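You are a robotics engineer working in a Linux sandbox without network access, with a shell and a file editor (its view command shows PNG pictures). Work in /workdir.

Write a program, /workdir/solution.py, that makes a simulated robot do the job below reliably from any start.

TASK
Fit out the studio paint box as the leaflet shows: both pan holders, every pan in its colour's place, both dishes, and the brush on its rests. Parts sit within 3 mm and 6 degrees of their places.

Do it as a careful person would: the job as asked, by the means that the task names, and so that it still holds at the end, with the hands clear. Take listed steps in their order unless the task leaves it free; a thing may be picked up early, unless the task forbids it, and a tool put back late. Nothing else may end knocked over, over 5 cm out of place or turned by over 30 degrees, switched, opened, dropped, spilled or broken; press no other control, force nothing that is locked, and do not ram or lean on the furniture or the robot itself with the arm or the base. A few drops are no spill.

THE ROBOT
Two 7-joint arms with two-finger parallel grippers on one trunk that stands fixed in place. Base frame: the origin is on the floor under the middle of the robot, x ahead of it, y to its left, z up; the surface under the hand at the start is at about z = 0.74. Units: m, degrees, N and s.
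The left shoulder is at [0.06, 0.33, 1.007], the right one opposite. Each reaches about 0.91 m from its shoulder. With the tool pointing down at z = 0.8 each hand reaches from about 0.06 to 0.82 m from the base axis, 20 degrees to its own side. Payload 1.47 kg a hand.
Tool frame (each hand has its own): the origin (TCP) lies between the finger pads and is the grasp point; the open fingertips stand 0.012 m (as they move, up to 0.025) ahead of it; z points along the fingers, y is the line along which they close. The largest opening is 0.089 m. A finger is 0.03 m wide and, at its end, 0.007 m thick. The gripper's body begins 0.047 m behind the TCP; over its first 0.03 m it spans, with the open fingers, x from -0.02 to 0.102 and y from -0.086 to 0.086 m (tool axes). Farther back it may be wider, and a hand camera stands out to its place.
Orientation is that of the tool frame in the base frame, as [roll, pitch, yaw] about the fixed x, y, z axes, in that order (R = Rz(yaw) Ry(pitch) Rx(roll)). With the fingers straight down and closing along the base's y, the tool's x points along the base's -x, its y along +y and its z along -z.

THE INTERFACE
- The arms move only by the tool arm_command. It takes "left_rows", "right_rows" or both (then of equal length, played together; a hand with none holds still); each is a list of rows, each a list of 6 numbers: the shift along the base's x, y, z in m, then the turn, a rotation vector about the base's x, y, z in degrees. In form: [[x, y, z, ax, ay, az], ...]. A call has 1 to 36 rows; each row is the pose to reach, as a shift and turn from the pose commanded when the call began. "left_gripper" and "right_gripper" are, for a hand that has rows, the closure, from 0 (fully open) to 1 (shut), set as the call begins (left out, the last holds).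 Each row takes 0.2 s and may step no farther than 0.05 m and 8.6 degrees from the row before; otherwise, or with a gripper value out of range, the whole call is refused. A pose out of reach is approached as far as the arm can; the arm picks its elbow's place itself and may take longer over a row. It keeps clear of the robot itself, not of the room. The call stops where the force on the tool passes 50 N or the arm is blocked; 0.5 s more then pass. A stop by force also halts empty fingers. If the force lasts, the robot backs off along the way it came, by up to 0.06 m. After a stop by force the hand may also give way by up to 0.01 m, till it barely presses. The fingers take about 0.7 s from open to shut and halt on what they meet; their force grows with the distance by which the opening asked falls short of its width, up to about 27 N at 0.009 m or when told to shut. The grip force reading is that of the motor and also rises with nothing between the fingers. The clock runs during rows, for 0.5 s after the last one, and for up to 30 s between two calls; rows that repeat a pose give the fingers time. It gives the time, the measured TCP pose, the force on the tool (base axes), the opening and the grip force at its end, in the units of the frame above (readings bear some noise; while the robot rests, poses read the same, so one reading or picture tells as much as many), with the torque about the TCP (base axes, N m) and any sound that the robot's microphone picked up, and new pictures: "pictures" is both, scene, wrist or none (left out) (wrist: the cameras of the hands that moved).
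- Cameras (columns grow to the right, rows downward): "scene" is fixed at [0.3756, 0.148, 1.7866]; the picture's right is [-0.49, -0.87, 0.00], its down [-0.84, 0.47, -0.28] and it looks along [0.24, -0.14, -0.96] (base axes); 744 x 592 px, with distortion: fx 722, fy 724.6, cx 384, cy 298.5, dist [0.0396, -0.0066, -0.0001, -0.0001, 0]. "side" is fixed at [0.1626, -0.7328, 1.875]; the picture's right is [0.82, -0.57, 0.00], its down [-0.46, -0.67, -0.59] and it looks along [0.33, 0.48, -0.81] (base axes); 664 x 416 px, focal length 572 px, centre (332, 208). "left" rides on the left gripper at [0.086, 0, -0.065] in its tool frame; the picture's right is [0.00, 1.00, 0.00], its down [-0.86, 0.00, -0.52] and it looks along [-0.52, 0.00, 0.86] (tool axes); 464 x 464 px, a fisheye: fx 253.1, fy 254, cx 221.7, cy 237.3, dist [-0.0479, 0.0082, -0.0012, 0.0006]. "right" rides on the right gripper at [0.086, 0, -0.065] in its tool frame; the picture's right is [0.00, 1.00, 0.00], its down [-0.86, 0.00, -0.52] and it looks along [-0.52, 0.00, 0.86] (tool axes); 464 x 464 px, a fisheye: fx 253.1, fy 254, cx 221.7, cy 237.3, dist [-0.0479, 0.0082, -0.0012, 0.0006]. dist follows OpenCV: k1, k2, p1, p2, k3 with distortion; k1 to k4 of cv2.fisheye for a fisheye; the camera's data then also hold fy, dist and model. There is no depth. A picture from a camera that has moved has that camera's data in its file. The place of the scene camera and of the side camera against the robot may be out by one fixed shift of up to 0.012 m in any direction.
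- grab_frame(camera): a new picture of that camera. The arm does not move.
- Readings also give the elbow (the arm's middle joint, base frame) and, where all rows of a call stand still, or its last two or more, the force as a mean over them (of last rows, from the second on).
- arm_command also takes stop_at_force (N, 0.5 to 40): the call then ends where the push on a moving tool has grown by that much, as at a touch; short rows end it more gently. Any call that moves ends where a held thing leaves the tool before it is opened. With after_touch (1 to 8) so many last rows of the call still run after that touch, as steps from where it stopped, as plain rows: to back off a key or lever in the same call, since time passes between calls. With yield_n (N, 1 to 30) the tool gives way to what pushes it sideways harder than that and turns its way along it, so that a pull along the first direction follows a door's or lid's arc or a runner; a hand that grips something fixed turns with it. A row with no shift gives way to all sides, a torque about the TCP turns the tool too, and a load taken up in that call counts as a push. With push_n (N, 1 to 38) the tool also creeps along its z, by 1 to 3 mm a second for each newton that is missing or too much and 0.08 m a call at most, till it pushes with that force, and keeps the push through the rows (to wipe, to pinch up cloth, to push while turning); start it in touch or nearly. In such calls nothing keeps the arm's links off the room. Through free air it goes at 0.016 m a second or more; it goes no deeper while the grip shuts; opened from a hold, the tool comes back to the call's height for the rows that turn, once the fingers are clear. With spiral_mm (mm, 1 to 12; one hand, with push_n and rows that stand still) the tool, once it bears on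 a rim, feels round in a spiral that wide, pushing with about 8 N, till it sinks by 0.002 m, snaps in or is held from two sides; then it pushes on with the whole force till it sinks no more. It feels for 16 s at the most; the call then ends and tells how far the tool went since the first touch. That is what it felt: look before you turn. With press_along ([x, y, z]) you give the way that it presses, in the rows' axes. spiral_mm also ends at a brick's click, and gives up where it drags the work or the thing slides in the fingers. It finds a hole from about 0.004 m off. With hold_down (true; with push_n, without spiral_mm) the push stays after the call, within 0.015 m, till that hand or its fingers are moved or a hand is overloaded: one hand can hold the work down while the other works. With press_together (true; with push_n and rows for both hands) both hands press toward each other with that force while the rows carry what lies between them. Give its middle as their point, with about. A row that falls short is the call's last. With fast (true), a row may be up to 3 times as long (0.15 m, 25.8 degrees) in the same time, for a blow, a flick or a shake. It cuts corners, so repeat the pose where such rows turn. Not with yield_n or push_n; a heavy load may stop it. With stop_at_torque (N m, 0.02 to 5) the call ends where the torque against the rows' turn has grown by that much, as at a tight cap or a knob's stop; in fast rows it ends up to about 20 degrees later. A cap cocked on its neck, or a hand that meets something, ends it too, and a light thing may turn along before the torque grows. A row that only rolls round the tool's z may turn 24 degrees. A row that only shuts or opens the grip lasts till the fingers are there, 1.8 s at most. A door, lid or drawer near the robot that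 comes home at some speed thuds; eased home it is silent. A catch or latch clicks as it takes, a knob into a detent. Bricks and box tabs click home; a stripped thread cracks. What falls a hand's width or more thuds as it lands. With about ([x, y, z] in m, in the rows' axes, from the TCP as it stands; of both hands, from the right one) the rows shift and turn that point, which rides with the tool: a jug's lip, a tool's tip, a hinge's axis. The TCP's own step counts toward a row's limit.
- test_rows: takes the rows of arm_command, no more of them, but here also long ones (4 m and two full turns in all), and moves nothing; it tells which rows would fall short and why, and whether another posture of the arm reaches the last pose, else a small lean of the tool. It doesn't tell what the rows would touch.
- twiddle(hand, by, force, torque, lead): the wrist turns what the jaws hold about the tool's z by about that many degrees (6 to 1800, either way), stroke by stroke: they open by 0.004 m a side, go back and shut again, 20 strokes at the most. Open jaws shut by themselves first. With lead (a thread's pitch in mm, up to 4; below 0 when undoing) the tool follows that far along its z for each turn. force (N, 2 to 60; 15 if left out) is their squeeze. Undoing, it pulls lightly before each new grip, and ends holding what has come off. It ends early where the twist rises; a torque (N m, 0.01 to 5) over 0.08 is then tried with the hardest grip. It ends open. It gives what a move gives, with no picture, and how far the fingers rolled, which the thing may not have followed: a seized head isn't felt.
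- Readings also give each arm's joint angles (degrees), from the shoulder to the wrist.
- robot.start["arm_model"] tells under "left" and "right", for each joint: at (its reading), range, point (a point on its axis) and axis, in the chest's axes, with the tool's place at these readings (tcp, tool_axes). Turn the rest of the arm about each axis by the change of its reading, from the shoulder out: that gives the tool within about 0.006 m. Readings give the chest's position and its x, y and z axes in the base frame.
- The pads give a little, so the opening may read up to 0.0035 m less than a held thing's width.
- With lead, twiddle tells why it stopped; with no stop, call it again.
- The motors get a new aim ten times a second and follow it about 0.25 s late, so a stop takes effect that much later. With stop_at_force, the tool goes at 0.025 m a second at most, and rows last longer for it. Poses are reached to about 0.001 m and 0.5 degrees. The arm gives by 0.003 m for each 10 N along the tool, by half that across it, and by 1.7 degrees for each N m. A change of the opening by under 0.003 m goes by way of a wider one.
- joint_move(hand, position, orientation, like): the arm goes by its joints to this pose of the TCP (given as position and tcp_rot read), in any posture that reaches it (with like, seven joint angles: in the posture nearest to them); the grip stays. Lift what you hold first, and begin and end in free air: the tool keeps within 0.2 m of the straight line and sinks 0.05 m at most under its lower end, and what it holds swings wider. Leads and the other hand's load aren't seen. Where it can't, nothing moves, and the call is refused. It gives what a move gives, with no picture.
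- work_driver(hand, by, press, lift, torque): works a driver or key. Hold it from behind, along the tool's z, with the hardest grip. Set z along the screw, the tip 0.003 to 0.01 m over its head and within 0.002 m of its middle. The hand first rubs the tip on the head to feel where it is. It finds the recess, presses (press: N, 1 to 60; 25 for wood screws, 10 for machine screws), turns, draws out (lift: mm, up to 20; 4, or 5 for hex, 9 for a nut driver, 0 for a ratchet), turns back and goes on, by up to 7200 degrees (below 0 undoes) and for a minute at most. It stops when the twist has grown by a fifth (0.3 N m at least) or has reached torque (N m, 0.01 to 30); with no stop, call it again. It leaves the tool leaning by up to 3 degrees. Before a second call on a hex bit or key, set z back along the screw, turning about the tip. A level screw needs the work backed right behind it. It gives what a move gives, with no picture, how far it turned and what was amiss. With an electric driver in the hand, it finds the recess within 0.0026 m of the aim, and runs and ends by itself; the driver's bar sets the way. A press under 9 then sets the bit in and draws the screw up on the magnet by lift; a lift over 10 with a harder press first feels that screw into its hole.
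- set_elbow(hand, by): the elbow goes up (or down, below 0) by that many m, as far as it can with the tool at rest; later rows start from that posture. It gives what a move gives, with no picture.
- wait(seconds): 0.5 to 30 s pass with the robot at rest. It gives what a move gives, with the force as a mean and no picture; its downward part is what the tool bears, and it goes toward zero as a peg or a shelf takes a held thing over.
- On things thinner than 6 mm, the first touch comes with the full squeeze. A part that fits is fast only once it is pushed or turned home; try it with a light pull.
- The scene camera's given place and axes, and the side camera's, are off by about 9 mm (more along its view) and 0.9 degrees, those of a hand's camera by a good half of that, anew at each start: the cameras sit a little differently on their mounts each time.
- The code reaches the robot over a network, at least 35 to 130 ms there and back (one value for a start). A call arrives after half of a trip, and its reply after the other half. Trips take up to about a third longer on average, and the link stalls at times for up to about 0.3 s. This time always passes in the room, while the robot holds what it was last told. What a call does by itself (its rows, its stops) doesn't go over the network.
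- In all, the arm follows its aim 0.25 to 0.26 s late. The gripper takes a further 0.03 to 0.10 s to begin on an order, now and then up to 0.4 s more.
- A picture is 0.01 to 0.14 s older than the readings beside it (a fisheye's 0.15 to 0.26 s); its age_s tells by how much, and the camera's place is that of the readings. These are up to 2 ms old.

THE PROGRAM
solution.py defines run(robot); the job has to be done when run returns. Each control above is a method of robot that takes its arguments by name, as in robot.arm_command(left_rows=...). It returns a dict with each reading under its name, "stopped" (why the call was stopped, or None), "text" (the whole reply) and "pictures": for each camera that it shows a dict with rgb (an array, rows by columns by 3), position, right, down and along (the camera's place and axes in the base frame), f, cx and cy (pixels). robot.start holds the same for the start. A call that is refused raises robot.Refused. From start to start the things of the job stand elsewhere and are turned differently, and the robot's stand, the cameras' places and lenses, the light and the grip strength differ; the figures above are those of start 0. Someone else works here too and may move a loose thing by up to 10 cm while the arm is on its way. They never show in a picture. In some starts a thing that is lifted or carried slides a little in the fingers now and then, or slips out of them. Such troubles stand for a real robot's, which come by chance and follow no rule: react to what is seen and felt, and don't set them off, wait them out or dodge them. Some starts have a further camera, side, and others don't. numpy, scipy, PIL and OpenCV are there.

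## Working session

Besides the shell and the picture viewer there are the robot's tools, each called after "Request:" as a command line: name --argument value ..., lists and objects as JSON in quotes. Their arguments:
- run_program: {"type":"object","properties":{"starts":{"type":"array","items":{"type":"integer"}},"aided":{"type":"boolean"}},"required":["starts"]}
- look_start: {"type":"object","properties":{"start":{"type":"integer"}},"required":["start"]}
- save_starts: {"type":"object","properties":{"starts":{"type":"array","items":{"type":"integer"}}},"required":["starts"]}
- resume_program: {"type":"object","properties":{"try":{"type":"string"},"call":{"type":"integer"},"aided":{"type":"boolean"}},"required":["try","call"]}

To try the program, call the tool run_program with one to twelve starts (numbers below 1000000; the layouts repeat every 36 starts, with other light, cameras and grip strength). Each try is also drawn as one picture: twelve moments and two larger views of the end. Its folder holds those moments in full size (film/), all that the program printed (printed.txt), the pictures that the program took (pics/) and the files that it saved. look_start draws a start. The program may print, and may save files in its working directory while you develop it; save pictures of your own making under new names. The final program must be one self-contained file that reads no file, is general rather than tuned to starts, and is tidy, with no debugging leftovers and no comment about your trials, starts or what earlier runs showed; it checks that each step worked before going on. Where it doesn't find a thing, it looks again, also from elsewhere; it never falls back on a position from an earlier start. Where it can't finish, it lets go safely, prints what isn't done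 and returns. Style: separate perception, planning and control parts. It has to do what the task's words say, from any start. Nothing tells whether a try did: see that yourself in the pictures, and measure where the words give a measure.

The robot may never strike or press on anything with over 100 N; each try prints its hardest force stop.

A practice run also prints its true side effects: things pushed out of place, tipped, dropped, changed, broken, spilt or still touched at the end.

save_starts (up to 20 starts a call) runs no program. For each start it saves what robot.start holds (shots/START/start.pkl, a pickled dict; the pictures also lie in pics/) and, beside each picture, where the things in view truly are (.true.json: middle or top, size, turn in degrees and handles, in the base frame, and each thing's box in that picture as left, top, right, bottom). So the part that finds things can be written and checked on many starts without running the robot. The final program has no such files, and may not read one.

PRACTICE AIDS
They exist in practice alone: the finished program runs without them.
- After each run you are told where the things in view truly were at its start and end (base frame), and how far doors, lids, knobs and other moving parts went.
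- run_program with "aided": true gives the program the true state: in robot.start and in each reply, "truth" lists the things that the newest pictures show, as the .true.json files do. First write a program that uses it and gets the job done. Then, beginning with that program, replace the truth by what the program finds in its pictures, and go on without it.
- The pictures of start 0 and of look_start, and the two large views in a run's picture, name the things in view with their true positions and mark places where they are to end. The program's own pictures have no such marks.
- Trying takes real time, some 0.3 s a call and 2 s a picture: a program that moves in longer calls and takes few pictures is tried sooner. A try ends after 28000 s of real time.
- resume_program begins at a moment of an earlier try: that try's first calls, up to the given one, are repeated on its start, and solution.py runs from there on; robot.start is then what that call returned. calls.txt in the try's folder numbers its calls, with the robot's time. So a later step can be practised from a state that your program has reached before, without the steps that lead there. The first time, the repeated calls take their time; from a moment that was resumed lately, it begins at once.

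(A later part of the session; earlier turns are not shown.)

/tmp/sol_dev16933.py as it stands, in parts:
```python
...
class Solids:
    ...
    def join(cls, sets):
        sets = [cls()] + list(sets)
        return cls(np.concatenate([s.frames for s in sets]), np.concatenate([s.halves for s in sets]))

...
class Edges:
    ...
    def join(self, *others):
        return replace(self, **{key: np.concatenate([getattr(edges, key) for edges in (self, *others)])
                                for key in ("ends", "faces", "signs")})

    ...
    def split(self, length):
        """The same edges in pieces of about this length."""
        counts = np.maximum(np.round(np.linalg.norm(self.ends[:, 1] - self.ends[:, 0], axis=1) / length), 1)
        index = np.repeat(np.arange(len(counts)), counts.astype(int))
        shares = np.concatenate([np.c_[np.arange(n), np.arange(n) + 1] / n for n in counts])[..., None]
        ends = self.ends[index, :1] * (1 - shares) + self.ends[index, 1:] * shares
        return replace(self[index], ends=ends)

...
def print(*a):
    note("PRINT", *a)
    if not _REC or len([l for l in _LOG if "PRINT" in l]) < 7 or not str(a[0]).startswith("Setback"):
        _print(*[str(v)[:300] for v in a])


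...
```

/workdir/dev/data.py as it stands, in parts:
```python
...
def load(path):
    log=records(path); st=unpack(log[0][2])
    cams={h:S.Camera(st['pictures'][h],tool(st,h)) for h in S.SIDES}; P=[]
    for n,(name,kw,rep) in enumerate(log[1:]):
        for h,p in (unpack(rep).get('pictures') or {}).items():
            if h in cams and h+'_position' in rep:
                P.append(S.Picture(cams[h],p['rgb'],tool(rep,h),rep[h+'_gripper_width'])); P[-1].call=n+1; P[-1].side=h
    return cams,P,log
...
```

```bash
cd /workdir; python - <<'EOF'
import glob,json
d='runs/032_start119'
L=[]
for f in sorted(glob.glob(d+'/pics/*.json')):
    j=json.load(open(f)); n=f.split('/')[-1][:-5]
    if j.get('model')=='fisheye': L.append((n,[round(v*1000) for v in j['position']]))
print(' '.join('%s%s'%(n.replace('_left','L').replace('_right','R'),tuple(p)) for n,p in L if 120<=int(n[:3])<=275).replace(', ',','))
EOF
sed -n '126,134p;204,212p;230,237p' runs/032_start119/calls.txt | tr '\n' ';'
```

```text
120R(466,-528,964) 121R(476,-294,966) 122R(468,-64,964) 123R(623,-92,974) 124R(626,-302,974) 125R(624,-513,971) 127R(766,-496,971) 128R(768,-306,970) 129R(768,-110,971) 131L(473,536,973) 132L(479,296,974) 133L(468,66,973) 134L(627,95,984) 136L(628,305,981) 137L(626,513,985) 138L(766,500,983) 139L(764,307,984) 140L(769,111,984) 141L(519,121,877) 145L(670,-74,895) 149L(672,-73,895) 150L(879,232,919) 158L(502,-2,904) 159L(368,-39,897) 160L(490,-46,896) 162L(454,70,897) 165R(435,84,877) 168R(673,74,896) 173R(674,70,894) 175L(730,415,889) 178L(668,-120,906) 183L(670,-119,906) 184L(510,278,893) 187L(668,-137,913) 191L(670,-134,914) 194R(424,244,877) 197R(672,-10,898) 201R(672,-10,895) 203L(689,23,895) 205L(773,71,895) 206L(729,156,896) 207L(770,123,904) 214L(473,535,974) 215L(476,297,974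) 216L(467,63,972) 218L(631,93,983) 219L(628,305,984) 220L(623,515,983) 221L(765,502,982) 222L(768,307,984) 223L(768,111,984) 225R(468,-530,964) 226R(475,-297,963) 227R(466,-65,965) 228R(624,-93,972) 229R(625,-301,976) 230R(622,-509,974) 231R(766,-495,969) 233R(767,-302,973) 234R(769,-108,970) 237L(656,0,860) 244L(517,-3,858) 245L(337,-36,890) 246L(457,-48,891) 247L(426,70,890) 251R(404,85,876) 254R(674,-37,894) 258R(673,-36,896) 260L(604,36,896) 262L(721,68,898) 263L(649,166,897) 264L(657,-13,867) 271L(509,-1,891) 272L(370,-39,894) 273L(489,-45,895) 275L(454,72,896)
126 380.1 s arm_command;127 385.5 s arm_command;128 389.4 s arm_command;129 393.4 s arm_command;130 398.5 s arm_command;131 400.0 s joint_move;132 403.9 s arm_command;133 406.4 s arm_command;134 407.4 s arm_command;204 594.5 s arm_command;205 599.9 s arm_command;206 603.8 s arm_command;207 607.8 s arm_command;208 612.9 s arm_command;209 614.6 s joint_move;210 618.6 s arm_command;211 621.0 s arm_command;212 622.1 s arm_command;230 674.4 s arm_command;231 678.3 s arm_command;232 682.3 s arm_command;233 687.6 s arm_command;234 689.1 s joint_move;235 693.3 s arm_command;236 695.6 s arm_command;237 697.1 s arm_command;
```

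```bash
cd /workdir && md5sum solution.py v/final_032.py && wc -l solution.py && python -c "
import ast;ast.parse(open('solution.py').read());print('parses')" && grep -nE "open\(|np\.load|pickle|imread|imwrite|truth" solution.py | head; ls -d */ | head -30
```

```text
cad77927d043ff73214c7dfaebc4b881  solution.py
cad77927d043ff73214c7dfaebc4b881  v/final_032.py
2373 solution.py
parses
__pycache__/
data/
dev/
pics/
runs/
shots/
src/
start0/
v/
```

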